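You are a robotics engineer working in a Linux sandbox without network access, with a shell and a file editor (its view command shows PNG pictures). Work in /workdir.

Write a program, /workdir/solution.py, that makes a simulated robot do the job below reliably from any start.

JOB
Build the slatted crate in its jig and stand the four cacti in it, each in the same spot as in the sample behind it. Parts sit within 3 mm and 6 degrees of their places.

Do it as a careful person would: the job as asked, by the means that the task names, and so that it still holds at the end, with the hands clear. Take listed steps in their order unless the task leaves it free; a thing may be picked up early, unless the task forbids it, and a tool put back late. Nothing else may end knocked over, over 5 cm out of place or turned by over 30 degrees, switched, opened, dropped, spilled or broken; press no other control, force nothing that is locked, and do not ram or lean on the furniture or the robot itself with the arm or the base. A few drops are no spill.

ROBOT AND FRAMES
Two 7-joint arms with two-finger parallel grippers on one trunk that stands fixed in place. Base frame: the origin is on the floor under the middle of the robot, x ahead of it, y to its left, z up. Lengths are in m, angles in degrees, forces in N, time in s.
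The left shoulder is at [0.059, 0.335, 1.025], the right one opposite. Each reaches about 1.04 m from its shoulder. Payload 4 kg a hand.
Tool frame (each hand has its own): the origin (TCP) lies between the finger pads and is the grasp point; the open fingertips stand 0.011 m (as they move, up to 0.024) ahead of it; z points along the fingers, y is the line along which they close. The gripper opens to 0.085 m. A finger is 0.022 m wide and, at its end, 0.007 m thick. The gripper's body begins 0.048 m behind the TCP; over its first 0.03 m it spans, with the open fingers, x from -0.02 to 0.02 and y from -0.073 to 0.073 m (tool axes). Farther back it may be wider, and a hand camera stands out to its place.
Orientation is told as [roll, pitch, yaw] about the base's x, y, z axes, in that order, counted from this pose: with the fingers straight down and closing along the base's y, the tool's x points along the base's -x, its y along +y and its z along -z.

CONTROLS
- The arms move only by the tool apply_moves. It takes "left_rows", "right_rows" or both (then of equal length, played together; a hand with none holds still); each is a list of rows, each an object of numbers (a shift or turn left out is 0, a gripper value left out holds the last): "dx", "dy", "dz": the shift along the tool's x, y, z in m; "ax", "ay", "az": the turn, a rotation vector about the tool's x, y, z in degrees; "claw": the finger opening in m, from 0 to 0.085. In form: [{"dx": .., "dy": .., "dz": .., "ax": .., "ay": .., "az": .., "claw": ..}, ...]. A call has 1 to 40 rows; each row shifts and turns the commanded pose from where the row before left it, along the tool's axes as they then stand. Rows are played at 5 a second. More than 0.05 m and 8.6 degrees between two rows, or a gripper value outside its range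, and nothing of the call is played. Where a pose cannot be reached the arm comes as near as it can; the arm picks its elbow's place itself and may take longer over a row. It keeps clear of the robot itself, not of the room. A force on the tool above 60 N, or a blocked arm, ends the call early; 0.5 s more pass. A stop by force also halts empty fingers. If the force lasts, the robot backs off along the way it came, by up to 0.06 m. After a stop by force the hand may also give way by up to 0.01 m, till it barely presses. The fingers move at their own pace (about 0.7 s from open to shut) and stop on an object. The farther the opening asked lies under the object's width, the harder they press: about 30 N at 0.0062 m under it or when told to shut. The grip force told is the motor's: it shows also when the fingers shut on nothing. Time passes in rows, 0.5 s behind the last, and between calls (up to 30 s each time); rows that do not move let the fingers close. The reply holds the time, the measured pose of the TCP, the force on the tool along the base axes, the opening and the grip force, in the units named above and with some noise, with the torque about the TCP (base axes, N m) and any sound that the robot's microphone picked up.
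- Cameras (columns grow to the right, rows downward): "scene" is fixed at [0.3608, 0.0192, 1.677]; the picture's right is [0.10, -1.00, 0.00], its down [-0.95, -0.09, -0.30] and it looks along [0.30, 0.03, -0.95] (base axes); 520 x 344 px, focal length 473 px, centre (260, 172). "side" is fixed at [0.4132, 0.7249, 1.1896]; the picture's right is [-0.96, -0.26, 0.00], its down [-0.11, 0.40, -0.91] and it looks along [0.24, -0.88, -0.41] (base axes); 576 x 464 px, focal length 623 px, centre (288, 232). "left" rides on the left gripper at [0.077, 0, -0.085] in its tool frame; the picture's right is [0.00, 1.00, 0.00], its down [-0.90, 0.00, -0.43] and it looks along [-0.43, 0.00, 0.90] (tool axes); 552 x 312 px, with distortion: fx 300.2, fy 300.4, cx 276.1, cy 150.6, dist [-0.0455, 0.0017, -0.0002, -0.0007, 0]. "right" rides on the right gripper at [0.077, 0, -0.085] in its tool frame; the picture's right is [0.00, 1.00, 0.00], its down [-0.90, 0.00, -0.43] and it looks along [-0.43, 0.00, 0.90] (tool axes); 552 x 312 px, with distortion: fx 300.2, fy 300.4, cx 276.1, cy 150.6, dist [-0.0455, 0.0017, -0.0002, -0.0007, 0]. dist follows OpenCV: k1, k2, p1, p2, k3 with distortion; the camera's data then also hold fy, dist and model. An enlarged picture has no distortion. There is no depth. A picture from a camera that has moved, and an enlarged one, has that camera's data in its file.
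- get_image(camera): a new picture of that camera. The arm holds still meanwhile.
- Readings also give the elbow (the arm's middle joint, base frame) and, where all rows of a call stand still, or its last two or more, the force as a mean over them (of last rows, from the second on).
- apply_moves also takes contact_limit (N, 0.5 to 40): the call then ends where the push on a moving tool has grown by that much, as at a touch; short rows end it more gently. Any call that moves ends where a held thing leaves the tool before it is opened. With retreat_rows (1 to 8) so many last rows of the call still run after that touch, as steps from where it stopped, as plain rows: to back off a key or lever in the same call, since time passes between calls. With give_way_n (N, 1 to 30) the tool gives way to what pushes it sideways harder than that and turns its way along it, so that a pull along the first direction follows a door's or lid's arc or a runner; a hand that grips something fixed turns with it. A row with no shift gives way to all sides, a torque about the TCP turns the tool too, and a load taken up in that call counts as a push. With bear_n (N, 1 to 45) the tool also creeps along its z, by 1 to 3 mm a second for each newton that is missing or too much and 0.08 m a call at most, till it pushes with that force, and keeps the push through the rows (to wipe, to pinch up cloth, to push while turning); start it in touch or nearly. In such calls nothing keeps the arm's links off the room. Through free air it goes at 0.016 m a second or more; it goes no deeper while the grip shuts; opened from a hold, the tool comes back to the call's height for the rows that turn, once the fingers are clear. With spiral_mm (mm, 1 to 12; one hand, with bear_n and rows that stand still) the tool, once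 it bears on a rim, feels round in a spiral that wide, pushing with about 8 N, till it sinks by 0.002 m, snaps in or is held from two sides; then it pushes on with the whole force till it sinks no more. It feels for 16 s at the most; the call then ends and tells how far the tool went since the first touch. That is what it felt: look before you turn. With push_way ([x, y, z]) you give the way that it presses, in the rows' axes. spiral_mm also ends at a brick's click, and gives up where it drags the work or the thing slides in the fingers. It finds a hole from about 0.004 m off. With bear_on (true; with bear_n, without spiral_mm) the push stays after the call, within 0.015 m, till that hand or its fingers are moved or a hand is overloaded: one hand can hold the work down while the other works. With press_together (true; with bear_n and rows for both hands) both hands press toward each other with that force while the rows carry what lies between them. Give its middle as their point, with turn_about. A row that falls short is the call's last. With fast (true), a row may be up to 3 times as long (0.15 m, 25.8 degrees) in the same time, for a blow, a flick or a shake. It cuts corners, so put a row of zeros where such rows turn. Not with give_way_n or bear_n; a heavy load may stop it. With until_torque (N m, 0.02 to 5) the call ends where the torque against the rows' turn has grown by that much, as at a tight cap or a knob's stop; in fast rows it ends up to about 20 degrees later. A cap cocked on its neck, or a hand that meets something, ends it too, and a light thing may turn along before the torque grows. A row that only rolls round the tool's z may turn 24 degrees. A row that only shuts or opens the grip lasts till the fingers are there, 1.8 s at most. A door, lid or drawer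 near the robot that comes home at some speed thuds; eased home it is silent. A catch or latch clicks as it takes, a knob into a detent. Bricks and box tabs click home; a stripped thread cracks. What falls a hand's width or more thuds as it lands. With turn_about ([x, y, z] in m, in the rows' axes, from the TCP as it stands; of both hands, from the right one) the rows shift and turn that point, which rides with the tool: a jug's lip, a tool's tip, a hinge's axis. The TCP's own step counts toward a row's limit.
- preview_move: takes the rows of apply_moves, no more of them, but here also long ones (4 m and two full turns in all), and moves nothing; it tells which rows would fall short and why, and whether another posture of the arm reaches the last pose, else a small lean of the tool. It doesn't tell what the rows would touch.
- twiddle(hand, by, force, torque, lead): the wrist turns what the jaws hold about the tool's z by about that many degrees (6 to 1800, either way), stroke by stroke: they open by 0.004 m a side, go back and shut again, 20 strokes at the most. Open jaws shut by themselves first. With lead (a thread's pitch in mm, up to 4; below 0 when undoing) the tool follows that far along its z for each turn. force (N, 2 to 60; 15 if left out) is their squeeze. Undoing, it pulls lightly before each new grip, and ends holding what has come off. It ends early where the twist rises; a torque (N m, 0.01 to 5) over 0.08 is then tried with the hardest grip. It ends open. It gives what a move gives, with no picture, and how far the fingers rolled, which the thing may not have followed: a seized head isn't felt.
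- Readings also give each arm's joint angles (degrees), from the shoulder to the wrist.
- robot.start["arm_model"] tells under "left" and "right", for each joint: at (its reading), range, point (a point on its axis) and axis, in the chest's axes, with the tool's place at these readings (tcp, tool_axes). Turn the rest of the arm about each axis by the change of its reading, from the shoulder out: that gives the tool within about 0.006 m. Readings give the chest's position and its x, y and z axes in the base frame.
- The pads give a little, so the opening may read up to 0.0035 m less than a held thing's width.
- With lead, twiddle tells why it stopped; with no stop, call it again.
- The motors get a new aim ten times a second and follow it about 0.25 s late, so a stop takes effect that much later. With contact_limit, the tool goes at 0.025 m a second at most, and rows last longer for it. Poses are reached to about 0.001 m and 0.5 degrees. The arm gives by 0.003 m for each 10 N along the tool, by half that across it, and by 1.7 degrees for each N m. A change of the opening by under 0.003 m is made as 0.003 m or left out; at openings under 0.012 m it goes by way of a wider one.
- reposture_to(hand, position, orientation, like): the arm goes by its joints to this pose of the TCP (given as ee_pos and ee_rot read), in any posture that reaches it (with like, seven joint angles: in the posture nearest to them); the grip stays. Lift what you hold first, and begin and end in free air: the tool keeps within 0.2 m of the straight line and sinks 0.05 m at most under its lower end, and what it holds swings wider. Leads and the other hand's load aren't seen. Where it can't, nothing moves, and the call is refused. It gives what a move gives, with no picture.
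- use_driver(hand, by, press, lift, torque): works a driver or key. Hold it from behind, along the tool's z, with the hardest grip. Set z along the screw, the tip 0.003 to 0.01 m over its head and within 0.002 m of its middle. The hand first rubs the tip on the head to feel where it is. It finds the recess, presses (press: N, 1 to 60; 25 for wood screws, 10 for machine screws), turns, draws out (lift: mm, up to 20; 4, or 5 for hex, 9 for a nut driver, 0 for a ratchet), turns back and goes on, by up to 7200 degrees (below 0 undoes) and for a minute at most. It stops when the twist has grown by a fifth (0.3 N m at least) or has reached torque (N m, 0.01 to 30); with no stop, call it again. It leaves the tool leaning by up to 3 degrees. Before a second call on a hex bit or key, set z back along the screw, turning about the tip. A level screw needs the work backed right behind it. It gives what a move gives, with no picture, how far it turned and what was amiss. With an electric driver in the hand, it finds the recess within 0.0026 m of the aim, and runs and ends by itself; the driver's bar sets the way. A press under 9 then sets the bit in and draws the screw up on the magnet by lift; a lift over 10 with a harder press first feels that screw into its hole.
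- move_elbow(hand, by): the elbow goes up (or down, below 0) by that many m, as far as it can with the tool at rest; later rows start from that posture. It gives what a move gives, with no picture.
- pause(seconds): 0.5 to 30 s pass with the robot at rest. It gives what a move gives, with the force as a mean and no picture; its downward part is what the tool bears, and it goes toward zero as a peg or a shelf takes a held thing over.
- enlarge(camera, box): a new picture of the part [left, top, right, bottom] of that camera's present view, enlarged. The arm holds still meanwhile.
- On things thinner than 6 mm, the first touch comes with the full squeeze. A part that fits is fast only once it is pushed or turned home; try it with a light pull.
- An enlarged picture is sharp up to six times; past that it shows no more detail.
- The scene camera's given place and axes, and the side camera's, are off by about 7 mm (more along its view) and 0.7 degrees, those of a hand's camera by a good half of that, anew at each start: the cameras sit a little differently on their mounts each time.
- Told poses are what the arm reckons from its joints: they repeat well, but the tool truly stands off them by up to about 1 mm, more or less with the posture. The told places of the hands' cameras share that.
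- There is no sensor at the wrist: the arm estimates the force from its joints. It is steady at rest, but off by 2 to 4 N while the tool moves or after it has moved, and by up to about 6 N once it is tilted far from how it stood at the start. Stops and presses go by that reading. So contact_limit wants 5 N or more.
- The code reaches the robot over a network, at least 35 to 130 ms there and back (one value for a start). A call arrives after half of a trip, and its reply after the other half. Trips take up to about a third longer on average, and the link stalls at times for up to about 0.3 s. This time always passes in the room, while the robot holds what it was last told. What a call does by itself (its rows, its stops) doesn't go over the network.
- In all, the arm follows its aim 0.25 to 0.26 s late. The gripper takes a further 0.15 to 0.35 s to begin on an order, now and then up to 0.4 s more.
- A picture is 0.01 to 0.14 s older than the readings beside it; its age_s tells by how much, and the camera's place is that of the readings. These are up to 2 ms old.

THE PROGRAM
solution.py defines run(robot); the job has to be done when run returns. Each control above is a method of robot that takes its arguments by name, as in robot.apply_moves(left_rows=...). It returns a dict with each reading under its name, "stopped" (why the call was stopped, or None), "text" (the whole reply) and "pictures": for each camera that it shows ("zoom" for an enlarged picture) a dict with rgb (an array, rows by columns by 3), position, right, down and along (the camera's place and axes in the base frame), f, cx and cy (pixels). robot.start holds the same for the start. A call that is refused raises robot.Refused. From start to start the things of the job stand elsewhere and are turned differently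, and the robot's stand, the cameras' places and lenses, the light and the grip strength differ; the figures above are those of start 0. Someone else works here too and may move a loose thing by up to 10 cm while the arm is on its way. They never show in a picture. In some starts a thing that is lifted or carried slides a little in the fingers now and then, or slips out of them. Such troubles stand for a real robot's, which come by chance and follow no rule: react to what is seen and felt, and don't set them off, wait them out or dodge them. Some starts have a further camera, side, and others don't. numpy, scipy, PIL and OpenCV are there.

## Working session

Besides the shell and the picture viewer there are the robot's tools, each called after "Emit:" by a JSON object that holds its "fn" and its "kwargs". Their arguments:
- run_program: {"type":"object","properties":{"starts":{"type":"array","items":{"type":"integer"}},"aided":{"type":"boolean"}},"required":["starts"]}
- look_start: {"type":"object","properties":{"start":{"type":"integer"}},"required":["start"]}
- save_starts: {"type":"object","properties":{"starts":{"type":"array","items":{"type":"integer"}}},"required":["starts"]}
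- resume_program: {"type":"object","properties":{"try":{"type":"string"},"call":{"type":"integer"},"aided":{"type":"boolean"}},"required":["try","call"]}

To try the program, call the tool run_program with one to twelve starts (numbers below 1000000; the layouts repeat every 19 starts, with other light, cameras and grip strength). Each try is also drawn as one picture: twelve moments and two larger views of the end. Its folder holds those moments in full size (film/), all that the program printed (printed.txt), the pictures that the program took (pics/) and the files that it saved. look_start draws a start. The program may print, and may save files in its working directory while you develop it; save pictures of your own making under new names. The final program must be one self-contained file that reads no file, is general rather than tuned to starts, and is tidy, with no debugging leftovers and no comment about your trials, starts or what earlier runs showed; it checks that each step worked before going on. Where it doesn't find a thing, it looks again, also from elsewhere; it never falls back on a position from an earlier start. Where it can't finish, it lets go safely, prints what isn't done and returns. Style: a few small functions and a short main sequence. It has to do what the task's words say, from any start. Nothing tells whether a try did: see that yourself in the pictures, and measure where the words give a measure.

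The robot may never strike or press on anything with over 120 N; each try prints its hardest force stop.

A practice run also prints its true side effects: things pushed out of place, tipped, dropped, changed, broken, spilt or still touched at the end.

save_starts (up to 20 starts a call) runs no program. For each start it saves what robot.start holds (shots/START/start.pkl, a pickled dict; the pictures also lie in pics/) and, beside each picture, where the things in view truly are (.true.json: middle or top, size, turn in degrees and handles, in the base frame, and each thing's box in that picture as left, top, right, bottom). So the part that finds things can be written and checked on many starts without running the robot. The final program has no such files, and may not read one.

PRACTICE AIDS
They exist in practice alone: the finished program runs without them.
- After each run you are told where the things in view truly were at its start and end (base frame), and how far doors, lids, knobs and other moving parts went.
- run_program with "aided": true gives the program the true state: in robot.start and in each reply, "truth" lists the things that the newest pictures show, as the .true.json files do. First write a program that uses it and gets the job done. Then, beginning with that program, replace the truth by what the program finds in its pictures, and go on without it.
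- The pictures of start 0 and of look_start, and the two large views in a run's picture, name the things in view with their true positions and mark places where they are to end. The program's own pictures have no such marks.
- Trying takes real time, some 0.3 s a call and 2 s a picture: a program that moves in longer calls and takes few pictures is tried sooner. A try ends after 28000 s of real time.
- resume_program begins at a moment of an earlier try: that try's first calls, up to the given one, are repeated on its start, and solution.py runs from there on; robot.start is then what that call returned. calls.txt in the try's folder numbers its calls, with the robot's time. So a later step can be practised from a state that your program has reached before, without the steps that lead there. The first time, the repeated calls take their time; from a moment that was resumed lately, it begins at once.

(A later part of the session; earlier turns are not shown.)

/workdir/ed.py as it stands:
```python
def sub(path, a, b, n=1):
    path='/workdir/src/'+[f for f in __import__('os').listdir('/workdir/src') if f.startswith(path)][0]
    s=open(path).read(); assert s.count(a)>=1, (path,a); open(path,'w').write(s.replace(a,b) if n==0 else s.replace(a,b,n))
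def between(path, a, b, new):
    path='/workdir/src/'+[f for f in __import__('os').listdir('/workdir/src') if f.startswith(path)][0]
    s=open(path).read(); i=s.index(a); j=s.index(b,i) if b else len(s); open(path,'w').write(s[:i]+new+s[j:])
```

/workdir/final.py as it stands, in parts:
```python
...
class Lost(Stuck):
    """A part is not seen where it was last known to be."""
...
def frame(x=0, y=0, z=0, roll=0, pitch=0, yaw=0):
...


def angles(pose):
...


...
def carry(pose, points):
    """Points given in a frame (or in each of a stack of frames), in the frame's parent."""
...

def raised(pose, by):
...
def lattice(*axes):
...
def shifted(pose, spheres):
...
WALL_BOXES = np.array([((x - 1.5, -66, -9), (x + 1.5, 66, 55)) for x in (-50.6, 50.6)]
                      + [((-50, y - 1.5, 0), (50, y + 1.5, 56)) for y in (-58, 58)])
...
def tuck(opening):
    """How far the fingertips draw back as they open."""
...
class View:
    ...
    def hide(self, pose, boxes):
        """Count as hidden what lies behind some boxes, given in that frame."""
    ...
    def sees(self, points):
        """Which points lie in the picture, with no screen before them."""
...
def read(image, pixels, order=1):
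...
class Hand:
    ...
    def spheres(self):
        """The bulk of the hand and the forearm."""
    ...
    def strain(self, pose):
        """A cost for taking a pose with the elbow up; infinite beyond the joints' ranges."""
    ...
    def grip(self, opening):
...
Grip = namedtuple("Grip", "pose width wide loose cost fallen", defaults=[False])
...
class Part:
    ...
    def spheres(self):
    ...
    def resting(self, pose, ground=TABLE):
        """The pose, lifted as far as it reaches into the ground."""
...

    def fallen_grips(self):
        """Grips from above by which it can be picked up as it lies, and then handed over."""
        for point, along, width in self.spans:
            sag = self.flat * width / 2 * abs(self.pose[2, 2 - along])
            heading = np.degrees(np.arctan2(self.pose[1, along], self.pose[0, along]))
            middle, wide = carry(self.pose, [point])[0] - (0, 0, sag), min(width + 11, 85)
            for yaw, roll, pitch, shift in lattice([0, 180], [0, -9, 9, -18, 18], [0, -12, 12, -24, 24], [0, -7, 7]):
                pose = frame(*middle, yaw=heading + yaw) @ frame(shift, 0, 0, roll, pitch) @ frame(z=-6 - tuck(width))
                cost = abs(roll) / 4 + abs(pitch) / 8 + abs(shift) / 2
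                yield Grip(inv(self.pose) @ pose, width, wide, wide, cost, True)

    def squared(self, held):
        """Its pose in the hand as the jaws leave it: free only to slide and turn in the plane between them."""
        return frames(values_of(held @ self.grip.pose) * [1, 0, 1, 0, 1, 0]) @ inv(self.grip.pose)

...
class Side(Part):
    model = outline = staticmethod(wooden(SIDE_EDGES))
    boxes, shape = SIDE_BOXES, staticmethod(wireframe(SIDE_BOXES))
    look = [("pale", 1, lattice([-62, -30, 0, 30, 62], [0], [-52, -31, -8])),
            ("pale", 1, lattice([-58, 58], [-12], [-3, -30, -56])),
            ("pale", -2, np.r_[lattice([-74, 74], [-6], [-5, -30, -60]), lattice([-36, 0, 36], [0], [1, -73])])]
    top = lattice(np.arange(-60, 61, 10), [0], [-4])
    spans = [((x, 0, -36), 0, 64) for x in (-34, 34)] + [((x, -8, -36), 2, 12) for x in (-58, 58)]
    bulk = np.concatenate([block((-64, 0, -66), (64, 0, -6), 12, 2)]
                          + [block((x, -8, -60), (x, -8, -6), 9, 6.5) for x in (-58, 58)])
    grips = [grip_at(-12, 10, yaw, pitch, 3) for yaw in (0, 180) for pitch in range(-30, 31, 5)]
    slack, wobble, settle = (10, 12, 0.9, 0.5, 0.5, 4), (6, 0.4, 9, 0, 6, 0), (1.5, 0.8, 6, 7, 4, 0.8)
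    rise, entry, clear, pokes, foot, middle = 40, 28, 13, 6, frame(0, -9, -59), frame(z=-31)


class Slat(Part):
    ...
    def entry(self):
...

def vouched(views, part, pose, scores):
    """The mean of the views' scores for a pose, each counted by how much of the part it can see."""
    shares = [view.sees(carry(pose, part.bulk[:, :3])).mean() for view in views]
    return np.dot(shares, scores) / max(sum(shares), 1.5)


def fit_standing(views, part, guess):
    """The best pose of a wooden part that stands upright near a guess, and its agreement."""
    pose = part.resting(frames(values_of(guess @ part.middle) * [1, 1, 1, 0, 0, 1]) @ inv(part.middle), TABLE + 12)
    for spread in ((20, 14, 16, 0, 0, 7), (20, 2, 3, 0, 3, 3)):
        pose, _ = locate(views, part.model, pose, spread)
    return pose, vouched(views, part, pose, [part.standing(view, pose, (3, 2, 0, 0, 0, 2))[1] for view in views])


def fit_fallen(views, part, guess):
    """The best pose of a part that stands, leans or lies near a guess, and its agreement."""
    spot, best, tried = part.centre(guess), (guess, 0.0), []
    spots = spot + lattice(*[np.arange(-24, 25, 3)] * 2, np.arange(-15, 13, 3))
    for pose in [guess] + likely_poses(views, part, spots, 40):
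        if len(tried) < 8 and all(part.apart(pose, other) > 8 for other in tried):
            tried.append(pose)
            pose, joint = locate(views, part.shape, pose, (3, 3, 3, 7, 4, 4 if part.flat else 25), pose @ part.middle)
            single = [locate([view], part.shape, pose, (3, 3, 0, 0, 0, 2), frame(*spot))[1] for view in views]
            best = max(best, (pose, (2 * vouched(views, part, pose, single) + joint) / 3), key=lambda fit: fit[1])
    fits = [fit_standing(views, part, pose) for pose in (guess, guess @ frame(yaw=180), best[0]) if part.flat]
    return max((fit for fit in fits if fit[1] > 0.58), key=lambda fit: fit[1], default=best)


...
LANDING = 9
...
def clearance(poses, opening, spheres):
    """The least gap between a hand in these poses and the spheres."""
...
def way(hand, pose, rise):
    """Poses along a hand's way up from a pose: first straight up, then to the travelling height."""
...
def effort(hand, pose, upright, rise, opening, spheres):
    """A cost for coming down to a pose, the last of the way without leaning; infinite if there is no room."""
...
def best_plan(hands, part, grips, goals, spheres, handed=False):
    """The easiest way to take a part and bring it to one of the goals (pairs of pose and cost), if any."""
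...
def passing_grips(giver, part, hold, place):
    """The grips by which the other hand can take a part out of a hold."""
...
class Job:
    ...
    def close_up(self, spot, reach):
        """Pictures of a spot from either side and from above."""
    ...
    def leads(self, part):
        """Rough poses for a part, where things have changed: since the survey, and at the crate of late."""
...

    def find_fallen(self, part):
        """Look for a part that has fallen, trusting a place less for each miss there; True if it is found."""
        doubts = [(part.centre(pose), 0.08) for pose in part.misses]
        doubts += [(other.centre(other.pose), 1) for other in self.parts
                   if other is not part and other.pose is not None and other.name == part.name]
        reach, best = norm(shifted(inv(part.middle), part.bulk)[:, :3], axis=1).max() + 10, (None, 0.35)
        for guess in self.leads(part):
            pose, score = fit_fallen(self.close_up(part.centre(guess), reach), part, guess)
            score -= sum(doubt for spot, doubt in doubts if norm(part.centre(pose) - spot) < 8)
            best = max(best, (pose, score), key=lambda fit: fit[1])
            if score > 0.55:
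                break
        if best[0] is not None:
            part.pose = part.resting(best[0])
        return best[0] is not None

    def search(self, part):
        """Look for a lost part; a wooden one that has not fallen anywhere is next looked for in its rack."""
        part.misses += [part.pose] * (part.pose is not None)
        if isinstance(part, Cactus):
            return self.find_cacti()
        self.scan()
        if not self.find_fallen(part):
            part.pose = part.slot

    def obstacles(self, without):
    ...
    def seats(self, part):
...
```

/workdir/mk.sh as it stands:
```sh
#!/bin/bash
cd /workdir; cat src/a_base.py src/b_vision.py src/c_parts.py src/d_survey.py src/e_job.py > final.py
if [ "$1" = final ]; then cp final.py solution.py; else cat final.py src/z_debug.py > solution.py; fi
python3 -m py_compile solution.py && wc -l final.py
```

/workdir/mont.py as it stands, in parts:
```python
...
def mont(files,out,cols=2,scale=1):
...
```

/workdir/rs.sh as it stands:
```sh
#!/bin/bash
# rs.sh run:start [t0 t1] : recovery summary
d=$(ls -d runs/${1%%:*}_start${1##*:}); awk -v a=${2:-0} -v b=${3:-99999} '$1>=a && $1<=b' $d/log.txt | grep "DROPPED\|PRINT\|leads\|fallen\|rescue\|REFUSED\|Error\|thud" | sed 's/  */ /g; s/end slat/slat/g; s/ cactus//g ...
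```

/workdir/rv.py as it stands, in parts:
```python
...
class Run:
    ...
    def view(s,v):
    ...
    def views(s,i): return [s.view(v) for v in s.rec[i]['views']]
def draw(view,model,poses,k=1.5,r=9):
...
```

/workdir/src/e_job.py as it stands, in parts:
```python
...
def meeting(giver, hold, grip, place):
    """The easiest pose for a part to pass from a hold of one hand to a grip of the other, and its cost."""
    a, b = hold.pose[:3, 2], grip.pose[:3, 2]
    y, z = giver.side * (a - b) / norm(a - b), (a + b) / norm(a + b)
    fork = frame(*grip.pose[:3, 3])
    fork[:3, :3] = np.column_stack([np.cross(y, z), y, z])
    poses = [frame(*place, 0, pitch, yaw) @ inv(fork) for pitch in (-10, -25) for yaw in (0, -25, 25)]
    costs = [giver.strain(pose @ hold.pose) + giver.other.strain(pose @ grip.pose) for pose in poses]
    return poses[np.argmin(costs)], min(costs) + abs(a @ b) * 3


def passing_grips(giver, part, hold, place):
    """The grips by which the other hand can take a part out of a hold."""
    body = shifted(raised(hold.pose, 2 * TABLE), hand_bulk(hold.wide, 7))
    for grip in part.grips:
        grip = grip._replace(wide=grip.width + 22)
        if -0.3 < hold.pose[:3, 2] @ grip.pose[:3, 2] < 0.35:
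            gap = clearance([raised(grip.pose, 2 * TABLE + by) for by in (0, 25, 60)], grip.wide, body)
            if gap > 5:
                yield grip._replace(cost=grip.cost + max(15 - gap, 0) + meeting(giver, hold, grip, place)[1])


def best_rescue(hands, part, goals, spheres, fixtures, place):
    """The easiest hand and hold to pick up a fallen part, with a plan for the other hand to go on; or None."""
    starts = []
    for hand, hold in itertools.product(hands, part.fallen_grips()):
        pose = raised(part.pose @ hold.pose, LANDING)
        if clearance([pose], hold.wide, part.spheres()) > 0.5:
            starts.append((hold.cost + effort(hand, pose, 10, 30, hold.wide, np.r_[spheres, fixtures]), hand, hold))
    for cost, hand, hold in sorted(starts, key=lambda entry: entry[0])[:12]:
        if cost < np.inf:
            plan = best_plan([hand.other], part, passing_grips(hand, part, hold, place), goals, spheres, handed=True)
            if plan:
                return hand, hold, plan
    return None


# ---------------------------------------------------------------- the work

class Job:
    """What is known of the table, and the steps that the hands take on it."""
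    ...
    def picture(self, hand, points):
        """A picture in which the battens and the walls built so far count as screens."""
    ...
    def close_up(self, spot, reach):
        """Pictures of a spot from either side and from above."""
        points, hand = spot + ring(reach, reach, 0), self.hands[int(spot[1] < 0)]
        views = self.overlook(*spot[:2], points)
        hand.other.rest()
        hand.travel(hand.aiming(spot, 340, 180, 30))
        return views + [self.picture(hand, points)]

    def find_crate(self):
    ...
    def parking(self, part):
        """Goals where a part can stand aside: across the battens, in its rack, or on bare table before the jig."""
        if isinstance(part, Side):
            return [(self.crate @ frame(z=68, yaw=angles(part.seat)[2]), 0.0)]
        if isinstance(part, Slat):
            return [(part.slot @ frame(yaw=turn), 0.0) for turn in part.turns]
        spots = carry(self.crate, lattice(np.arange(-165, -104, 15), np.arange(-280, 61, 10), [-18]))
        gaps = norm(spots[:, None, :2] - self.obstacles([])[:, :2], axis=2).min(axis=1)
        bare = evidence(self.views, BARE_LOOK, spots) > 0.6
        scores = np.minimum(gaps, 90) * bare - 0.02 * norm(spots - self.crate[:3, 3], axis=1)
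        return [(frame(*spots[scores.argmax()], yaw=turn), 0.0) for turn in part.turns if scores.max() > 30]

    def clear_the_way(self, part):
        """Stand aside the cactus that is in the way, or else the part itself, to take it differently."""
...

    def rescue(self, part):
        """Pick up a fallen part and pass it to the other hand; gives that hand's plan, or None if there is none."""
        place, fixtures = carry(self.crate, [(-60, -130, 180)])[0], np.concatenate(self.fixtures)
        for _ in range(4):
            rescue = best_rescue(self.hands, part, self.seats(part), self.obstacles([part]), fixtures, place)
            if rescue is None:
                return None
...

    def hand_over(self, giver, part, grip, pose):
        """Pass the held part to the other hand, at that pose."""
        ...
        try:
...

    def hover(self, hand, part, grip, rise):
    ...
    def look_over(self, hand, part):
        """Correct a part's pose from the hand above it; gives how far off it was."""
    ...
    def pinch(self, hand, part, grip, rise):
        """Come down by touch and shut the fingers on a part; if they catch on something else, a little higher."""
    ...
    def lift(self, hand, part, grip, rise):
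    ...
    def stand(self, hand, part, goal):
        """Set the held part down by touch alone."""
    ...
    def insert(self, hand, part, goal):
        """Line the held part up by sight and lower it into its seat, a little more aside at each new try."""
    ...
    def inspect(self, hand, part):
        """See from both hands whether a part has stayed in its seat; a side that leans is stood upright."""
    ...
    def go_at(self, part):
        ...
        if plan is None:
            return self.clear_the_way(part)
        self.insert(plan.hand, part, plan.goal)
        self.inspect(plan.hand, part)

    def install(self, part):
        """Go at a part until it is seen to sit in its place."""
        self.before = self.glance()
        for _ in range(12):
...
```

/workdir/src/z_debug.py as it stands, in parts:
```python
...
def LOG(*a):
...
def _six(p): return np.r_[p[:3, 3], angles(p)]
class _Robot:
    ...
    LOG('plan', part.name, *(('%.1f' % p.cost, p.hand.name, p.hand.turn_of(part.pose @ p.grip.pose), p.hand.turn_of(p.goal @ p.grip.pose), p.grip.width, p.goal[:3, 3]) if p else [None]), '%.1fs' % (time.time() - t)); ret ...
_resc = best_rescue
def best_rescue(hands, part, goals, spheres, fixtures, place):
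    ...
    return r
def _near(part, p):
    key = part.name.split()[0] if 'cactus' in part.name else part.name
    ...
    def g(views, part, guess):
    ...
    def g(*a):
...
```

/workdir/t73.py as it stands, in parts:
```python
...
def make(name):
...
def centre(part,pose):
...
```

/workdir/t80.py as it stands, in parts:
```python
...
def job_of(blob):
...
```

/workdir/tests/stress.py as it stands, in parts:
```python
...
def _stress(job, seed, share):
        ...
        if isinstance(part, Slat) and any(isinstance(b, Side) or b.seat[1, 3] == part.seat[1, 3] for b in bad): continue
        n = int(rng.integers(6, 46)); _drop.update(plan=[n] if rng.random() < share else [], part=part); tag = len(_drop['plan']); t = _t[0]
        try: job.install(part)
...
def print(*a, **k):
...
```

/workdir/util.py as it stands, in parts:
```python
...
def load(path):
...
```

```bash
cd /workdir && python3 - <<'E'
from ed import *
between('d','def vouched','def fit_standing','''def vouched(views, part, pose, scores):
    """The mean of the views' scores for a pose, by how much of the part each can see; less for what none sees."""
    seen = np.array([view.sees(carry(pose, part.bulk[:, :3])) for view in views])
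    return seen.mean(axis=1) @ scores / max(seen.mean(axis=1).sum(), 1.5) * seen.any(axis=0).mean()


''')
sub('d','''            best = max(best, (pose, (2 * vouched(views, part, pose, single) + joint) / 3), key=lambda fit: fit[1])
''','''            score = vouched(views, part, pose, (2 * np.array(single) + joint) / 3)
            best = max(best, (pose, score), key=lambda fit: fit[1])
''')
between('e','    def find_fallen','    def search','''    def find_fallen(self, part):
        """Look for a part that has fallen, with less trust in a place where it was missed; True if it is found."""
        twins = [other.pose for other in self.parts if other is not part and other.name == part.name]
        reach, best = norm(shifted(inv(part.middle), part.bulk)[:, :3], axis=1).max() + 10, (None, 0.4)
        for guess in self.leads(part):
            pose, score = fit_fallen(self.close_up(part.centre(guess), reach), part, guess)
            for places, doubt in ((twins, 1), (part.misses, 0.15)):
                score -= doubt * any(norm(part.centre(pose) - part.centre(place)) < 8 for place in places)
            best = max(best, (pose, score), key=lambda fit: fit[1])
            if score > 0.55:
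                break
        if best[0] is not None:
            part.pose = part.resting(best[0])
        return best[0] is not None

''')
sub('c','''            for yaw, roll, pitch, shift in lattice([0, 180], [0, -9, 9, -18, 18], [0, -12, 12, -24, 24], [0, -7, 7]):
''','''            rolls = [0, -9, 9, -18, 18] if width < 30 else [0]
            for yaw, roll, pitch, shift in lattice([0, 180], rolls, [0, -12, 12, -24, 24], [0, -7, 7]):
''')
s=open('tests/stress.py').read()
s=s.replace("n = int(rng.integers(6, 46));","n = int(rng.integers(6, 24 if isinstance(part, Slat) else 34));")
open('tests/stress.py','w').write(s)
E
cat > t82.py <<'E'
# redo recorded fallen fits: t82.py run:start X...
from t73 import *
r=Run(sys.argv[1]); X=pickle.load(open(r.d+'/rec.pkl','rb'))['extra']
for i in sys.argv[2:]:
    e=X[int(i)]; part=make(e['name']); t=time.time()
    p,s=fit_fallen([r.view(v) for v in e['views']],part,e['guess']); part.pose=p
    print(i,e['name'],np.round(part.centre(e['guess'])),np.round(part.centre(p)),'%.0f %.2f %.0fs'%(part.tilt,s,time.time()-t),flush=True)
E
python3 t82.py 043:40 1 5 15 21 22 27 29
```

```text
1 end slat [700.  90. 748.] [704.  88. 740.] 68 0.89 7s
5 end slat [697.  89. 744.] [698.  89. 738.] 78 0.89 7s
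15 end slat [787.  16. 775.] [789.  16. 776.] 85 0.35 8s
21 end slat [678.  56. 746.] [669.  50. 755.] 96 0.36 7s
22 end slat [672.  66. 774.] [697.  89. 738.] 78 0.88 7s
27 end slat [756. -16. 811.] [757. -16. 812.] 44 0.26 7s
29 end slat [675.  56. 749.] [682.  52. 758.] 94 0.38 7s
```

```bash
cd /workdir && ./mkt.sh tests/stress.py
```

```text
ok
```

Emit:
{"fn": "run_program", "kwargs": {"starts": [42,43], "aided": true}}

```text
start 42: the program ran to its end; ended at 3823 s after 1587 calls; force stops 0; side effects: none; picture: runs/044_start42/film.png
truly, at the start (base frame, m): slatted crate side middle [0.726, -0.235, 0.769], turned -90.0 degrees; slatted crate side middle [0.774, -0.235, 0.769], turned -90.0 degrees; eared end slat middle [0.626, 0.181, 0.744], turned -90.0 degrees; eared end slat middle [0.626, 0.145, 0.744], turned -90.0 degrees; eared end slat middle [0.626, 0.109, 0.744], turned -90.0 degrees; eared end slat middle [0.74, 0.181, 0.744], turned -90.0 degrees; eared end slat middle [0.74, 0.145, 0.744], turned -90.0 degrees; eared end slat middle [0.74, 0.109, 0.744], turned -90.0 degrees; big potted barrel cactus middle [0.639, -0.251, 0.76], turned -42.0 degrees; big potted cluster cactus middle [0.559, -0.261, 0.77], turned 113.0 degrees; big potted saguaro cactus middle [0.588, -0.169, 0.777], turned -29.0 degrees; big potted column cactus middle [0.914, -0.162, 0.772], turned -148.0 degrees; dresser shelf middle [0.601, 0.335, 0.748], turned -90.0 degrees; dresser cornice middle [0.537, 0.35, 0.739], turned -90.0 degrees; dresser shelf middle [0.659, 0.335, 0.748], turned -90.0 degrees; crate floor middle [0.678, -0.04, 0.742], turned -90.0 degrees
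truly, at the end (base frame, m): slatted crate side middle [0.752, -0.212, 0.767], turned -82.0 degrees; slatted crate side middle [0.777, -0.235, 0.77], turned -90.0 degrees; eared end slat middle [0.626, 0.181, 0.744], turned -90.0 degrees; eared end slat middle [0.626, 0.145, 0.744], turned -90.0 degrees; eared end slat middle [0.626, 0.109, 0.744], turned -90.0 degrees; eared end slat middle [0.74, 0.181, 0.744], turned -90.0 degrees; eared end slat middle [0.74, 0.145, 0.744], turned -90.0 degrees; eared end slat middle [0.74, 0.109, 0.744], turned -90.0 degrees; big potted barrel cactus middle [0.639, -0.251, 0.76], turned -42.0 degrees; big potted cluster cactus middle [0.559, -0.261, 0.77], turned 113.0 degrees; big potted saguaro cactus middle [0.588, -0.169, 0.777], turned -29.0 degrees; big potted column cactus middle [0.914, -0.162, 0.772], turned -148.0 degrees; dresser cornice middle [0.537, 0.35, 0.739], turned -90.0 degrees; dresser shelf middle [0.601, 0.335, 0.748], turned -90.0 degrees; dresser shelf middle [0.659, 0.335, 0.748], turned -90.0 degrees; dresser base middle [0.668, 0.525, 0.765], turned -90.0 degrees
['side n25@222 FAIL', 'side n10@1155 FAIL']

start 43: the program ran to its end; ended at 2067 s after 1164 calls; force stops 0; side effects: none; picture: runs/044_start43/film.png
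truly, at the start (base frame, m): slatted crate side middle [0.727, -0.135, 0.769], turned -90.0 degrees; slatted crate side middle [0.775, -0.135, 0.769], turned -90.0 degrees; eared end slat middle [0.626, 0.281, 0.744], turned -90.0 degrees; eared end slat middle [0.626, 0.245, 0.744], turned -90.0 degrees; eared end slat middle [0.626, 0.209, 0.744], turned -90.0 degrees; eared end slat middle [0.74, 0.281, 0.744], turned -90.0 degrees; eared end slat middle [0.74, 0.245, 0.744], turned -90.0 degrees; eared end slat middle [0.74, 0.209, 0.744], turned -90.0 degrees; big potted barrel cactus middle [0.599, -0.036, 0.76], turned -99.0 degrees; big potted cluster cactus middle [0.542, -0.222, 0.77], turned -105.0 degrees; big potted saguaro cactus middle [0.536, -0.162, 0.777], turned -160.0 degrees; big potted column cactus middle [0.611, 0.174, 0.772], turned 138.0 degrees; dresser cornice middle [0.537, 0.45, 0.739], turned -90.0 degrees; dresser shelf middle [0.601, 0.435, 0.748], turned -90.0 degrees; crate floor middle [0.678, 0.06, 0.742], turned -90.0 degrees; dresser shelf middle [0.659, 0.435, 0.748], turned -90.0 degrees
truly, at the end (base frame, m): slatted crate side middle [0.635, 0.061, 0.773], turned 90.0 degrees; slatted crate side middle [0.821, -0.112, 0.741], turned -85.0 degrees; eared end slat middle [0.626, 0.281, 0.744], turned -90.0 degrees; eared end slat middle [0.626, 0.245, 0.744], turned -90.0 degrees; eared end slat middle [0.626, 0.209, 0.744], turned -90.0 degrees; eared end slat middle [0.74, 0.281, 0.744], turned -90.0 degrees; eared end slat middle [0.74, 0.245, 0.744], turned -90.0 degrees; eared end slat middle [0.74, 0.209, 0.744], turned -90.0 degrees; big potted barrel cactus middle [0.66, 0.083, 0.769], turned -145.0 degrees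; big potted cluster cactus middle [0.66, 0.038, 0.779], turned 131.0 degrees; big potted saguaro cactus middle [0.697, 0.083, 0.786], turned -32.0 degrees; big potted column cactus middle [0.696, 0.038, 0.781], turned 110.0 degrees; dresser cornice middle [0.537, 0.45, 0.739], turned -90.0 degrees; dresser shelf middle [0.601, 0.435, 0.748], turned -90.0 degrees; dresser shelf middle [0.659, 0.435, 0.748], turned -90.0 degrees; plate rack middle [0.74, 0.435, 0.787], turned -90.0 degrees
['side n8@218 ok', 'side n18@306 FAIL', 'barrel n16@1172 ok', 'column n9@1519 ok', 'cluster n30@1612 ok', 'saguaro n7@1885 ok']
```

```bash
cd /workdir; ./rs.sh 044:42 | cut -c1-140 | head -70
```

```text
 258 DROPPED at [730 -205 910 -0 5 -112]
 258 PRINT side: it slipped out of the fingers
 264 PRINT side: it is not where it was seen
 288 leads X0 [('crate side', [0.752, -0.212, 0.767], 34), ('crate side', [0.777, -0.235, 0.77], 6)]
 314 fallen fallen X1 side [750 -205 804] mid [751 -207 778] tilt 29 true [752 -212 767] tilt 34 0.60
 314 rescue None
 314 PRINT side: there is no room to take it
 366 leads X2 [('crate side', [0.752, -0.212, 0.767], 34), ('crate side', [0.777, -0.235, 0.77], 6)]
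 392 fallen fallen X3 side [752 -209 775 ] mid [757 -210 769] tilt 32 true [752 -212 767] tilt 34 0.79
 392 rescue None
 392 PRINT side: there is no room to take it
 444 leads X4 [('crate side', [0.752, -0.212, 0.767], 34), ('crate side', [0.777, -0.235, 0.77], 6)]
 470 fallen fallen X5 side [753 -210 770] mid [758 -211 768] tilt 32 true [752 -212 767] tilt 34 0.79
 470 rescue None
 470 PRINT side: there is no room to take it
 523 leads X6 [('crate side', [0.752, -0.212, 0.767], 34), ('crate side', [0.777, -0.235, 0.77], 6)]
 549 fallen fallen X7 side [743 -208 794] mid [758 -209 767] tilt 34 true [752 -212 767] tilt 34 0.75
 549 rescue None
 549 PRINT side: there is no room to take it
 603 leads X8 [('crate side', [0.752, -0.212, 0.767], 34), ('crate side', [0.777, -0.235, 0.77], 6)]
 629 fallen fallen X9 side [753 -211 773] mid [757 -210 769] tilt 33 true [752 -212 767] tilt 34 0.78
 629 rescue None
 629 PRINT side: there is no room to take it
 681 leads X10 [('crate side', [0.752, -0.212, 0.767], 34), ('crate side', [0.777, -0.235, 0.77], 6)]
 707 fallen fallen X11 side [743 -203 801] mid [756 -210 771 ] tilt 33 true [752 -212 767] tilt 34 0.69
 765 fallen fallen X12 side [752 -210 774] mid [757 -210 769] tilt 33 true [752 -212 767] tilt 34 0.78
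 765 rescue None
 765 PRINT side: there is no room to take it
 817 leads X13 [('crate side', [0.752, -0.212, 0.767], 34), ('crate side', [0.777, -0.235, 0.77], 6)]
 843 fallen fallen X14 side [744 -208 794] mid [756 -210 771] tilt 32 true [752 -212 767] tilt 34 0.76
 843 rescue None
 843 PRINT side: there is no room to take it
 896 leads X15 [('crate side', [0.752, -0.212, 0.767], 34), ('crate side', [0.777, -0.235, 0.77], 6)]
 922 fallen fallen X16 side [753 -211 772] mid [757 -211 768] tilt 32 true [752 -212 767] tilt 34 0.80
 922 rescue None
 922 PRINT side: there is no room to take it
 973 leads X17 [('crate side', [0.752, -0.212, 0.767], 34), ('crate side', [0.777, -0.235, 0.77], 6)]
 999 fallen fallen X18 side [752 -209 776] mid [757 -210 768] tilt 34 true [752 -212 767] tilt 34 0.77
 999 rescue None
 999 PRINT side: there is no room to take it
 1050 leads X19 [('crate side', [0.752, -0.212, 0.767], 34), ('crate side', [0.777, -0.235, 0.77], 6)]
 1076 fallen fallen X20 side [754 -208 769] mid [756 -211 769] tilt 34 true [752 -212 767] tilt 34 0.79
 1076 rescue None
 1076 PRINT side: there is no room to take it
 1128 leads X21 [('crate side', [0.752, -0.212, 0.767], 34), ('crate side', [0.777, -0.235, 0.77], 6)]
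 1156 fallen fallen X22 side [752 -210 772] mid [756 -208 770] tilt 33 true [752 -212 767] tilt 34 0.78
 1198 PRINT side: there is no room to take it
 1217 leads X23 [('crate side', [0.752, -0.212, 0.767], 34), ('crate side', [0.777, -0.235, 0.77], 6)]
 1243 fallen fallen X24 side [751 -209 774] mid [756 -211 770 ] tilt 33 true [752 -212 767] tilt 34 0.79
 1300 fallen fallen X25 side [751 -207 804 ] mid [744 -215 789] tilt 26 true [752 -212 767] tilt 34 0.63
 1300 rescue None
 1300 PRINT side: there is no room to take it
 1350 leads X26 [('crate side', [0.752, -0.212, 0.767], 34), ('crate side', [0.777, -0.235, 0.77], 6)]
 1376 fallen fallen X27 side [741 -205 797] mid [755 -209 772] tilt 34 true [752 -212 767] tilt 34 0.68
 1431 fallen fallen X28 side [761 -212 760] mid [756 -210 769] tilt 34 true [752 -212 767] tilt 34 0.79
 1490 fallen fallen X29 side [781 -239 775] mid [771 -209 765] tilt 0 true [752 -212 767] tilt 34 0.60
 1490 PRINT side: there is no room to take it
 1542 leads X30 [('crate side', [0.752, -0.212, 0.767], 34), ('crate side', [0.777, -0.235, 0.77], 6)]
 1569 fallen fallen X31 side [748 -221 798] mid [754 -208 773] tilt 37 true [752 -212 767] tilt 34 0.64
 1626 fallen fallen X32 side [751 -210 774] mid [757 -208 768] tilt 34 true [752 -212 767] tilt 34 0.76
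 1682 fallen fallen X33 side [757 -205 743 ] mid [756 -209 769] tilt 34 true [752 -212 767] tilt 34 0.78
 1737 fallen fallen X34 side [765 29 774] mid [796 -20 799] tilt 1 true [752 -212 767] tilt 34 0.61
 1737 PRINT side: there is no room to take it
 1786 leads X35 [('crate side', [0.752, -0.212, 0.767], 34), ('crate side', [0.777, -0.235, 0.77], 6)]
 1812 fallen fallen X36 side [752 -210 775] mid [759 -210 765] tilt 33 true [752 -212 767] tilt 34 0.79
 1870 fallen fallen X37 side [787 -230 780] mid [784 -236 774] tilt 1 true [777 -235 770] tilt 6 0.96
 1870 PRINT side: there is no room to take it
 1920 leads X38 [('crate side', [0.752, -0.212, 0.767], 34), ('crate side', [0.777, -0.235, 0.77], 6)]
 1946 fallen fallen X39 side [746 -210 760] mid [759 -209 766] tilt 33 true [752 -212 767] tilt 34 0.80
 2001 fallen fallen X40 side [744 -218 802] mid [742 -208 790] tilt 25 true [752 -212 767] tilt 34 0.63
```

```bash
cd /workdir; ./rs.sh 044:43 300 700 | cut -c1-140 | head -24; ./rs.sh 044:43 1172 2100 | cut -c1-140 | head -30; python3 - <<'E'
from t73 import *
ims=[]
for run,i in (('044:42',3),('044:43',int(1))):
    r=Run(run); X=pickle.load(open(r.d+'/rec.pkl','rb'))['extra']
    e=X[i]; part=make(e['name'])
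    for v in e['views']:
        v=r.view(v); ims.append(draw(v,part.shape,[e['pose']],1.1,6))
mont(ims,'v/a.png',3,1)
E
```

```text
 348 DROPPED at [780 -129 874 2 30 -89]
 348 PRINT side: it slipped out of the fingers
 353 PRINT side: there is no room to take it
 376 leads X0 [('crate side', [0.821, -0.112, 0.741], 95)]
 401 fallen fallen X1 side [815 -111 741] mid [823 -110 735 ] tilt 95 true [821 -112 741] tilt 95 0.87
 401 rescue None
 401 PRINT side: there is no room to take it
 453 leads X2 [('crate side', [0.821, -0.112, 0.741], 95)]
 478 fallen fallen X3 side [814 -110 740] mid [823 -110 734] tilt 93 true [821 -112 741] tilt 95 0.86
 478 rescue None
 478 PRINT side: there is no room to take it
 531 leads X4 [('crate side', [0.821, -0.112, 0.741], 95)]
 556 fallen fallen X5 side [821 -112 733] mid [823 -110 734] tilt 95 true [821 -112 741] tilt 95 0.86
 556 rescue None
 556 PRINT side: there is no room to take it
 608 leads X6 [('crate side', [0.821, -0.112, 0.741], 95)]
 634 fallen fallen X7 side [816 -110 740 ] mid [823 -110 735] tilt 95 true [821 -112 741] tilt 95 0.87
 634 rescue None
 634 PRINT side: there is no room to take it
 686 leads X8 [('crate side', [0.821, -0.112, 0.741], 95)]
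 1172 fallen fallen X21 side [815 -112 740] mid [823 -110 735] tilt 95 true [821 -112 741] tilt 95 0.88
 1245 DROPPED at [599 -35 847 -0 0 -177]
 1245 PRINT barrel: it slipped out of the fingers
 1254 PRINT barrel: it is not where it was seen
 1373 leads X22 [('crate side', [0.821, -0.112, 0.741], 95), ('rel', [0.635, -0.063, 0.743], 93)]
 1397 fallen fallen X23 barrel [641 -74 754 ] mid [643 -72 742] tilt 88 true [635 -63 743] tilt 93 0.87
 1397 rescue right w 27 [628 -52 737 0 0 -54] meet [621 -77 911 -13 -43 99] [618 -70 927 5 -44 -87] 5.9s
 1568 DROPPED at [613 173 813 -0 8 -172]
 1568 PRINT column: it slipped out of the fingers
 1658 DROPPED at [595 -120 902 0 8 157]
 1658 PRINT cluster: it slipped out of the fingers
 1664 PRINT cluster: it is not where it was seen
 1757 leads X24 [('crate side', [0.821, -0.112, 0.741], 95), ('ter', [0.621, -0.127, 0.742], 97)]
 1782 fallen fallen X25 cluster [619 -119 737] mid [621 -124 743] tilt 95 true [621 -127 742] tilt 97 0.72
 1782 rescue right w 27 [607 -145 739 0 0 55] meet [619 -86 908 -10 -43 95] [618 -70 927 31 -33 -127] 2.5s
 1927 DROPPED at [540 -160 807 0 7 -159]
 1962 PRINT saguaro: it cannot be seen in the hand
(1821, 692) [(607, 346), (607, 346), (607, 346), (607, 346), (607, 346), (607, 346)]
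```

View /workdir/v/a.png

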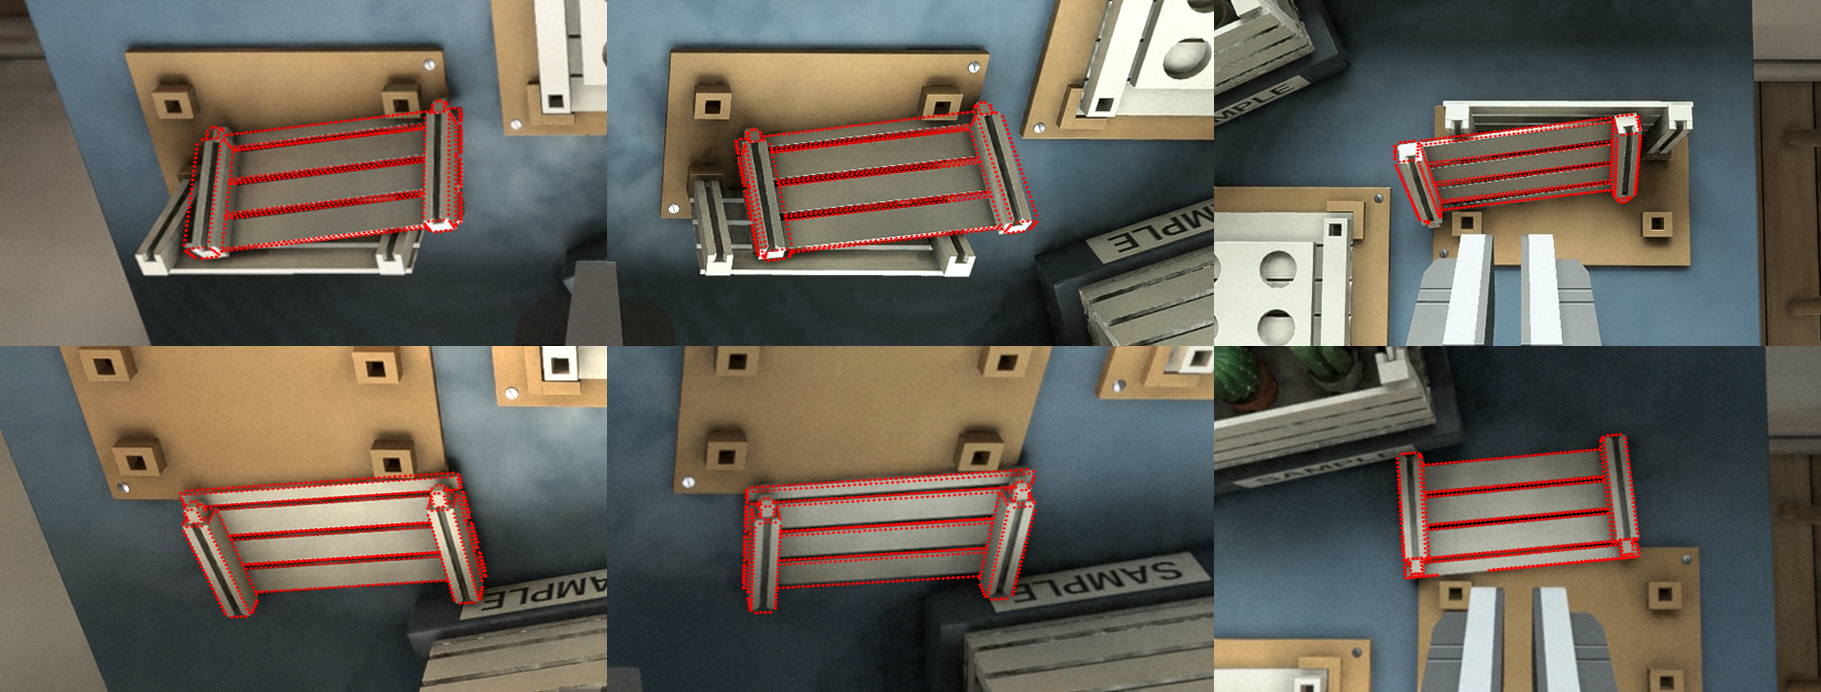

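```bash
cd /workdir && cat > t83.py <<'E'
from t80 import *
r=Run(sys.argv[1]); X=pickle.load(open(r.d+'/rec.pkl','rb'))['extra']; job=job_of(X[int(sys.argv[2])]['state']); e=X[int(sys.argv[3])]
part=[p for p in job.parts if p.name==e['name'] and not p.done][0]; part.pose=part.resting(e['pose']); print(six(part.pose),six(job.crate))
sp=job.obstacles([part]); fx=np.concatenate(job.fixtures); place=carry(job.crate,[(-60,-130,180)])[0]; starts=[]
for hand,hold in itertools.product(job.hands,part.fallen_grips()):
    pose=raised(part.pose@hold.pose,LANDING)
    if clearance([pose],hold.wide,part.spheres())>0.5: starts.append((hold.cost+effort(hand,pose,10,30,hold.wide,np.r_[sp,fx]),hand,hold))
starts=[s for s in sorted(starts,key=lambda e:e[0]) if s[0]<np.inf]; print(len(starts))
for c,hand,hold in starts[:14]:
    G=list(passing_grips(hand,part,hold,place)); plan=best_plan([hand.other],part,G,job.seats(part),sp,handed=True)
    print('%.1f'%c,hand.name,hold.width,six(part.pose@hold.pose),len(G),sum(g.cost<np.inf for g in G),plan and plan.cost)
for hand in job.hands:
    print(hand.name,'seat',[(np.round(angles(g.pose)[1:]),) for g in part.grips if effort(hand,job.seats(part)[0][0]@g.pose,part.entry,part.entry,g.loose,sp)<np.inf].__len__())
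    print(hand.name,'take',[(np.round(angles(g.pose)[1:]),round(hand.strain(part.pose@g.pose),1),round(clearance(way(hand,part.pose@g.pose,40),g.wide,sp),1)) for g in part.grips if hand.strain(part.pose@g.pose)<np.inf])
E
python3 t83.py 044:43 0 1; python3 t83.py 044:42 2 3; python3 t80.py 044:42 2 3
```

```text
[ 854.5 -107.2  732.3  -94.9    0.7  -84.4] [677.8  60.2 747.8   0.   -0.    0.2]
65
3.0 right 12 [816.3 -52.7 738.5  -0.  -24.    5.6] 0 0 None
3.0 right 12 [ 816.3  -52.7  738.5    0.    24.  -174.4] 0 0 None
3.0 right 12 [ 827.5 -168.2  737.1    0.    24.  -174.4] 0 0 None
3.6 right 12 [ 826.3 -168.3  736.7    0.    12.  -174.4] 26 0 None
5.3 right 12 [ 816.2  -51.8  738.6   -9.    24.  -174.4] 0 0 None
5.7 right 12 [ 816.4  -53.7  738.6    9.    24.  -174.4] 0 0 None
5.7 right 12 [816.4 -53.7 738.6  -9.  -24.    5.6] 0 0 None
6.0 right 12 [ 827.4 -167.3  737.1   -9.    24.  -174.4] 0 0 None
6.0 right 12 [ 827.6 -169.1  737.1    9.    24.  -174.4] 0 0 None
6.4 right 12 [ 819.4 -169.   736.7    0.    12.  -174.4] 26 0 None
6.5 right 12 [ 826.2 -167.4  736.7   -9.    12.  -174.4] 16 0 None
6.5 right 12 [ 834.5 -167.5  737.1    0.    24.  -174.4] 0 0 None
6.5 right 12 [ 820.6 -168.9  737.1    0.    24.  -174.4] 0 0 None
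6.5 right 12 [823.3 -52.1 738.5  -0.  -24.    5.6] 0 0 None
left seat 12
left take []
right seat 4
right take []
[ 773.4 -207.6  795.8  -32.4   -2.3  -83.5] [676.7 -40.2 747.9   0.   -0.    0.1]
65
1.5 right 64 [ 758.2 -244.7  727.5   -0.    -0.   -83.5] 0 0 None
1.5 right 64 [ 758.2 -244.7  727.5    0.     0.    96.5] 0 0 None
1.5 right 12 [ 742.3 -153.8  761.2    0.    12.  -169.8] 0 0 None
3.1 right 12 [ 743.4 -153.6  761.6    0.    24.  -169.8] 0 0 None
3.8 right 12 [ 742.4 -154.7  761.3    9.    12.  -169.8] 0 0 None
4.4 right 12 [ 741.2 -154.9  761.1    9.     0.  -169.8] 0 0 None
4.5 right 12 [ 734.2 -155.3  761.1    0.     0.  -169.8] 0 0 None
5.0 right 64 [ 759.  -251.7  727.5   -0.    -0.   -83.5] 0 0 None
5.0 right 64 [ 759.  -251.7  727.5    0.     0.    96.5] 0 0 None
5.0 right 64 [ 757.4 -237.8  727.5   -0.    -0.   -83.5] 0 0 None
5.0 right 64 [ 757.4 -237.8  727.5    0.     0.    96.5] 0 0 None
5.0 right 12 [ 735.4 -155.   761.2    0.    12.  -169.8] 0 0 None
5.2 right 12 [ 743.6 -154.5  761.7    9.    24.  -169.8] 0 0 None
5.3 right 64 [ 758.5 -247.3  727.8   -0.   -12.   -83.5] 0 0 None
left seat 18
left take []
right seat 24
right take []
[ 773.4 -207.6  795.8  -32.4   -2.3  -83.5] [676.7 -40.2 747.9   0.   -0.    0.1]
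right 64 [ 757.4 -237.8  736.5   -0.    -0.   -83.5] [ 9.01  1.17  9.49 10.99]
right 64 [ 757.4 -237.8  736.5    0.     0.    96.5] [ 9.01  1.17  9.49 10.99]
right 64 [ 758.2 -244.7  736.5   -0.    -0.   -83.5] [ 5.28  1.16  9.49 10.99]
right 64 [ 758.2 -244.7  736.5    0.     0.    96.5] [ 5.28  1.16  9.49 10.99]
right 64 [ 759.  -251.7  736.5   -0.    -0.   -83.5] [ 4.66  1.15  9.49 10.99]
right 64 [ 759.  -251.7  736.5    0.     0.    96.5] [ 4.66  1.15  9.49 10.99]
right 12 [ 736.6 -154.8  770.6    0.    24.  -169.8] [ 5.15  0.   16.36 22.43]
left 12 [ 736.7 -155.7  770.7    9.    24.  -169.8] [ 4.1   1.22 17.58 24.36]
right 12 [ 736.7 -155.7  770.7    9.    24.  -169.8] [ 4.1   0.   17.58 24.36]
left 12 [ 736.7 -155.7  770.7   -9.   -24.    10.2] [ 4.1   1.22 11.46 24.36]
right 12 [ 734.3 -156.2  770.1    9.     0.  -169.8] [ 4.03  1.32 17.6  28.22]
right 12 [ 735.5 -156.   770.3    9.    12.  -169.8] [ 3.97  0.   17.41 26.11]
0.506739616394043 None
```

```bash
cd /workdir && for f in runs/0[0-3]*_start*/printed.txt; do if grep -q "slipped" $f; then echo "$(dirname $f | cut -d/ -f2): $(grep slipped $f | cut -d: -f1 | tr '\n' ',')"; fi; done; python3 - <<'E'
import pickle
s=pickle.load(open('/workdir/shots/0/start.pkl','rb'))
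m=s['arm_model']['left']; print({k:m[k] for k in m if k in('range','at')})
E
```

```text
015_start7: end slat,end slat,end slat,
018_start7: side,
020_start9: end slat,
024_start1: side,
024_start16: side,
026_start7: barrel cactus,column cactus,cluster cactus,saguaro cactus,
033_start22: end slat,
039_start110: side,
039_start27: end slat,
{'at': [-8.84, 28.12, -38.34, 85.76, 17.85, 72.45, 148.44], 'range': [[-175.0, 175.0], [-126.0, 126.0], [-175.0, 175.0], [2.0, 145.0], [-175.0, 175.0], [-117.0, 117.0], [-175.0, 175.0]]}
```

```bash
cd /workdir && python3 - <<'E'
from ed import *
between('c','    def fallen_grips','    def squared','''    def fallen_grips(self):
        """Grips from above by which it can be picked up as it lies."""
        for point, along, width in self.spans:
            across = np.cross(self.pose[:3, along], self.pose[:3, 1] if self.flat else (0, 0, 1))
            middle = carry(self.pose, [point])[0] - (0, 0, width / 2 * abs(across[2]))
            heading, wide = np.degrees(np.arctan2(across[0], -across[1])), min(width + 11, 85)
            rolls = [] if abs(across[2]) > 0.6 else [0, -9, 9, -18, 18] if width < 30 else [0]
            for yaw, roll, pitch, shift in itertools.product([0, 180], rolls, range(-24, 25, 12), [0, -7, 7]):
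                pose = frame(*middle, yaw=heading + yaw) @ frame(shift, 0, 0, roll, pitch) @ frame(z=-6 - tuck(width))
                cost = abs(roll) / 4 + abs(pitch) / 8 + abs(shift) / 2
                yield Grip(inv(self.pose) @ pose, width, wide, wide, cost, True)

''')
sub('c','''[((x, -8, -36), 2, 12) for x in (-58, 58)]''','''[((x, -8, z), 2, 12) for z in (-36, -16) for x in (-58, 58)]''')
sub('e','for pitch in (-10, -25) for yaw in (0, -25, 25)]','for pitch in (-10, -25, 5, 20) for yaw in (0, -25, 25)]')
sub('e','if -0.3 < hold.pose[:3, 2] @ grip.pose[:3, 2] < 0.35:','if -0.56 < hold.pose[:3, 2] @ grip.pose[:3, 2] < 0.45:')
between('e','def best_rescue','''

# ---------------------------------------------------------------- the work''','''def best_holds(hands, part, spheres):
    """The hands and holds that can pick up a fallen part, the easiest first."""
    holds = []
    for hand, hold in itertools.product(hands, part.fallen_grips()):
        pose = raised(part.pose @ hold.pose, LANDING)
        if clearance([pose], hold.wide, part.spheres()) > 0.5:
            holds.append((hold.cost + effort(hand, pose, 10, 30, hold.wide, spheres), hand, hold))
    return [(hand, hold) for cost, hand, hold in sorted(holds, key=lambda entry: entry[0]) if cost < np.inf]
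''')
between('e','    def rescue(self','    def hand_over','''    def best_rescue(self, part, place):
        """A hand and hold for a fallen part, with a plan to stand it up or for the other hand to seat it; or None."""
        spheres, parking = self.obstacles([part]), self.parking(part)
        for hand, hold in best_holds(self.hands, part, np.concatenate([spheres] + self.fixtures))[:50]:
            if hold.pose[2, 2] > 0.6:
                plan = best_plan([hand], part, [hold], parking, spheres, handed=True)
            else:
                grips = passing_grips(hand, part, hold, place)
                plan = best_plan([hand.other], part, grips, self.seats(part), spheres, handed=True)
            if plan:
                return hand, hold, plan
        return None

    def rescue(self, part):
        """Pick up a fallen part, and pass it on if it lay flat; gives the plan from there, or None if there is none."""
        place = carry(self.crate, [(-60, -130, 180)])[0]
        for _ in range(4):
            rescue = self.best_rescue(part, place)
            if rescue is None:
                return None
            hand, hold, plan = rescue
            self.hover(hand, part, hold, 40)
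            if self.look_over(hand, part) < 4:
                self.pinch(hand, part, hold, 40)
                self.lift(hand, part, hold, 40)
                if plan.hand is not hand:
                    self.hand_over(hand, part, plan.grip, meeting(hand, hold, plan.grip, place)[0])
                return plan
        raise Lost(part, "it cannot be made out clearly")

''')
sub('e','''            return self.clear_the_way(part)
        self.insert(plan.hand, part, plan.goal)
        self.inspect(plan.hand, part)
''','''            self.clear_the_way(part)
        elif plan.grip.fallen:
            self.stand(plan.hand, part, plan.goal)
        else:
            self.insert(plan.hand, part, plan.goal)
            self.inspect(plan.hand, part)
''')
sub('e','''            return [(self.crate @ frame(z=68, yaw=angles(part.seat)[2]), 0.0)]
''','''            return [(self.crate @ frame(x, 0, 68, yaw=angles(part.seat)[2] + turn), abs(x) / 20 + turn / 60)
                    for x in (0, -22, 22) for turn in (0, 180)]
''')
sub('e','''        return views + [self.picture(hand, points)]
''','''        views.append(self.picture(hand, points))
        for view in views:
            view.hide(self.sample, WALL_BOXES)
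        return views
''')
between('z','_resc = best_rescue','def _near','''_resc = Job.best_rescue
def _resc2(job, part, place):
    global best_plan
    t = time.time(); keep = best_plan; best_plan = _best; r = _resc(job, part, place); best_plan = keep
    if r and r[2].hand is r[0]: LOG('rescue direct', r[0].name, 'w', r[1].width, _six(part.pose @ r[1].pose), 'to', _six(r[2].goal @ r[1].pose))
    elif r:
        m = meeting(r[0], r[1], r[2].grip, place)[0]
        LOG('rescue', r[0].name, 'w', r[1].width, _six(part.pose @ r[1].pose), 'meet', _six(m @ r[1].pose), _six(m @ r[2].grip.pose), '%.1fs' % (time.time() - t))
    else: LOG('rescue None')
    return r
Job.best_rescue = _resc2
''')
E
cat > t84.py <<'E'
from t80 import *
def show(job,part):
    place=carry(job.crate,[(-60,-130,180)])[0]; t=time.time(); R=job.best_rescue(part,place)
    if not R: return 'None %.0fs'%(time.time()-t)
    hand,hold,plan=R; s='%s w%d %s '%(hand.name,hold.width,np.round(six(part.pose@hold.pose)))
    if plan.hand is hand: return s+'direct %s %.0fs'%(np.round(six(plan.goal@hold.pose)),time.time()-t)
    m=meeting(hand,hold,plan.grip,place)[0]; return s+'meet %s %s %.0fs'%(np.round(angles(m@hold.pose)),np.round(angles(m@plan.grip.pose)),time.time()-t)
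if __name__=='__main__':
  for a in sys.argv[1:]:
    run,i,j=a.split('/'); r=Run(run); X=pickle.load(open(r.d+'/rec.pkl','rb'))['extra']; job=job_of(X[int(i)]['state']); e=X[int(j)]
    part=[p for p in job.parts if p.name==e['name'] and not p.done][0]; part.pose=part.resting(e['pose']); print(a,show(job,part))
E
python3 t84.py 044:43/0/1 044:42/2/3 042:40/2/3 043:40/4/5; sed -n '/def put_back/,/def go_at/p' src/e_job.py
```

```text
044:43/0/1 right w12 [ 816.  -53.  738.    0.   24. -174.] meet [ -52.   37. -142.] [  55.  -30. -173.] 1s
044:42/2/3 right w12 [ 741. -155.  761.    9.    0. -174.] direct [ 672.   17.  775.    7.   32. -180.] 1s
042:40/2/3 None 1s
043:40/4/5 None 1s
    def put_back(self):
        """Set down whatever is held: as it lay, or where it can stand. A wooden part levels itself as it lands."""
        for hand in self.hands:
            part = hand.load
            if part:
                if part.flat and not part.grip.fallen:
                    part.held = inv(part.grip.pose)
                goals = [(part.pose, 0.0)] if part.grip.fallen else self.parking(part) or self.seats(part)
                self.stand(hand, part, min(goals, key=lambda goal: hand.strain(goal[0] @ inv(part.held)))[0])

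    def go_at(self, part):
```

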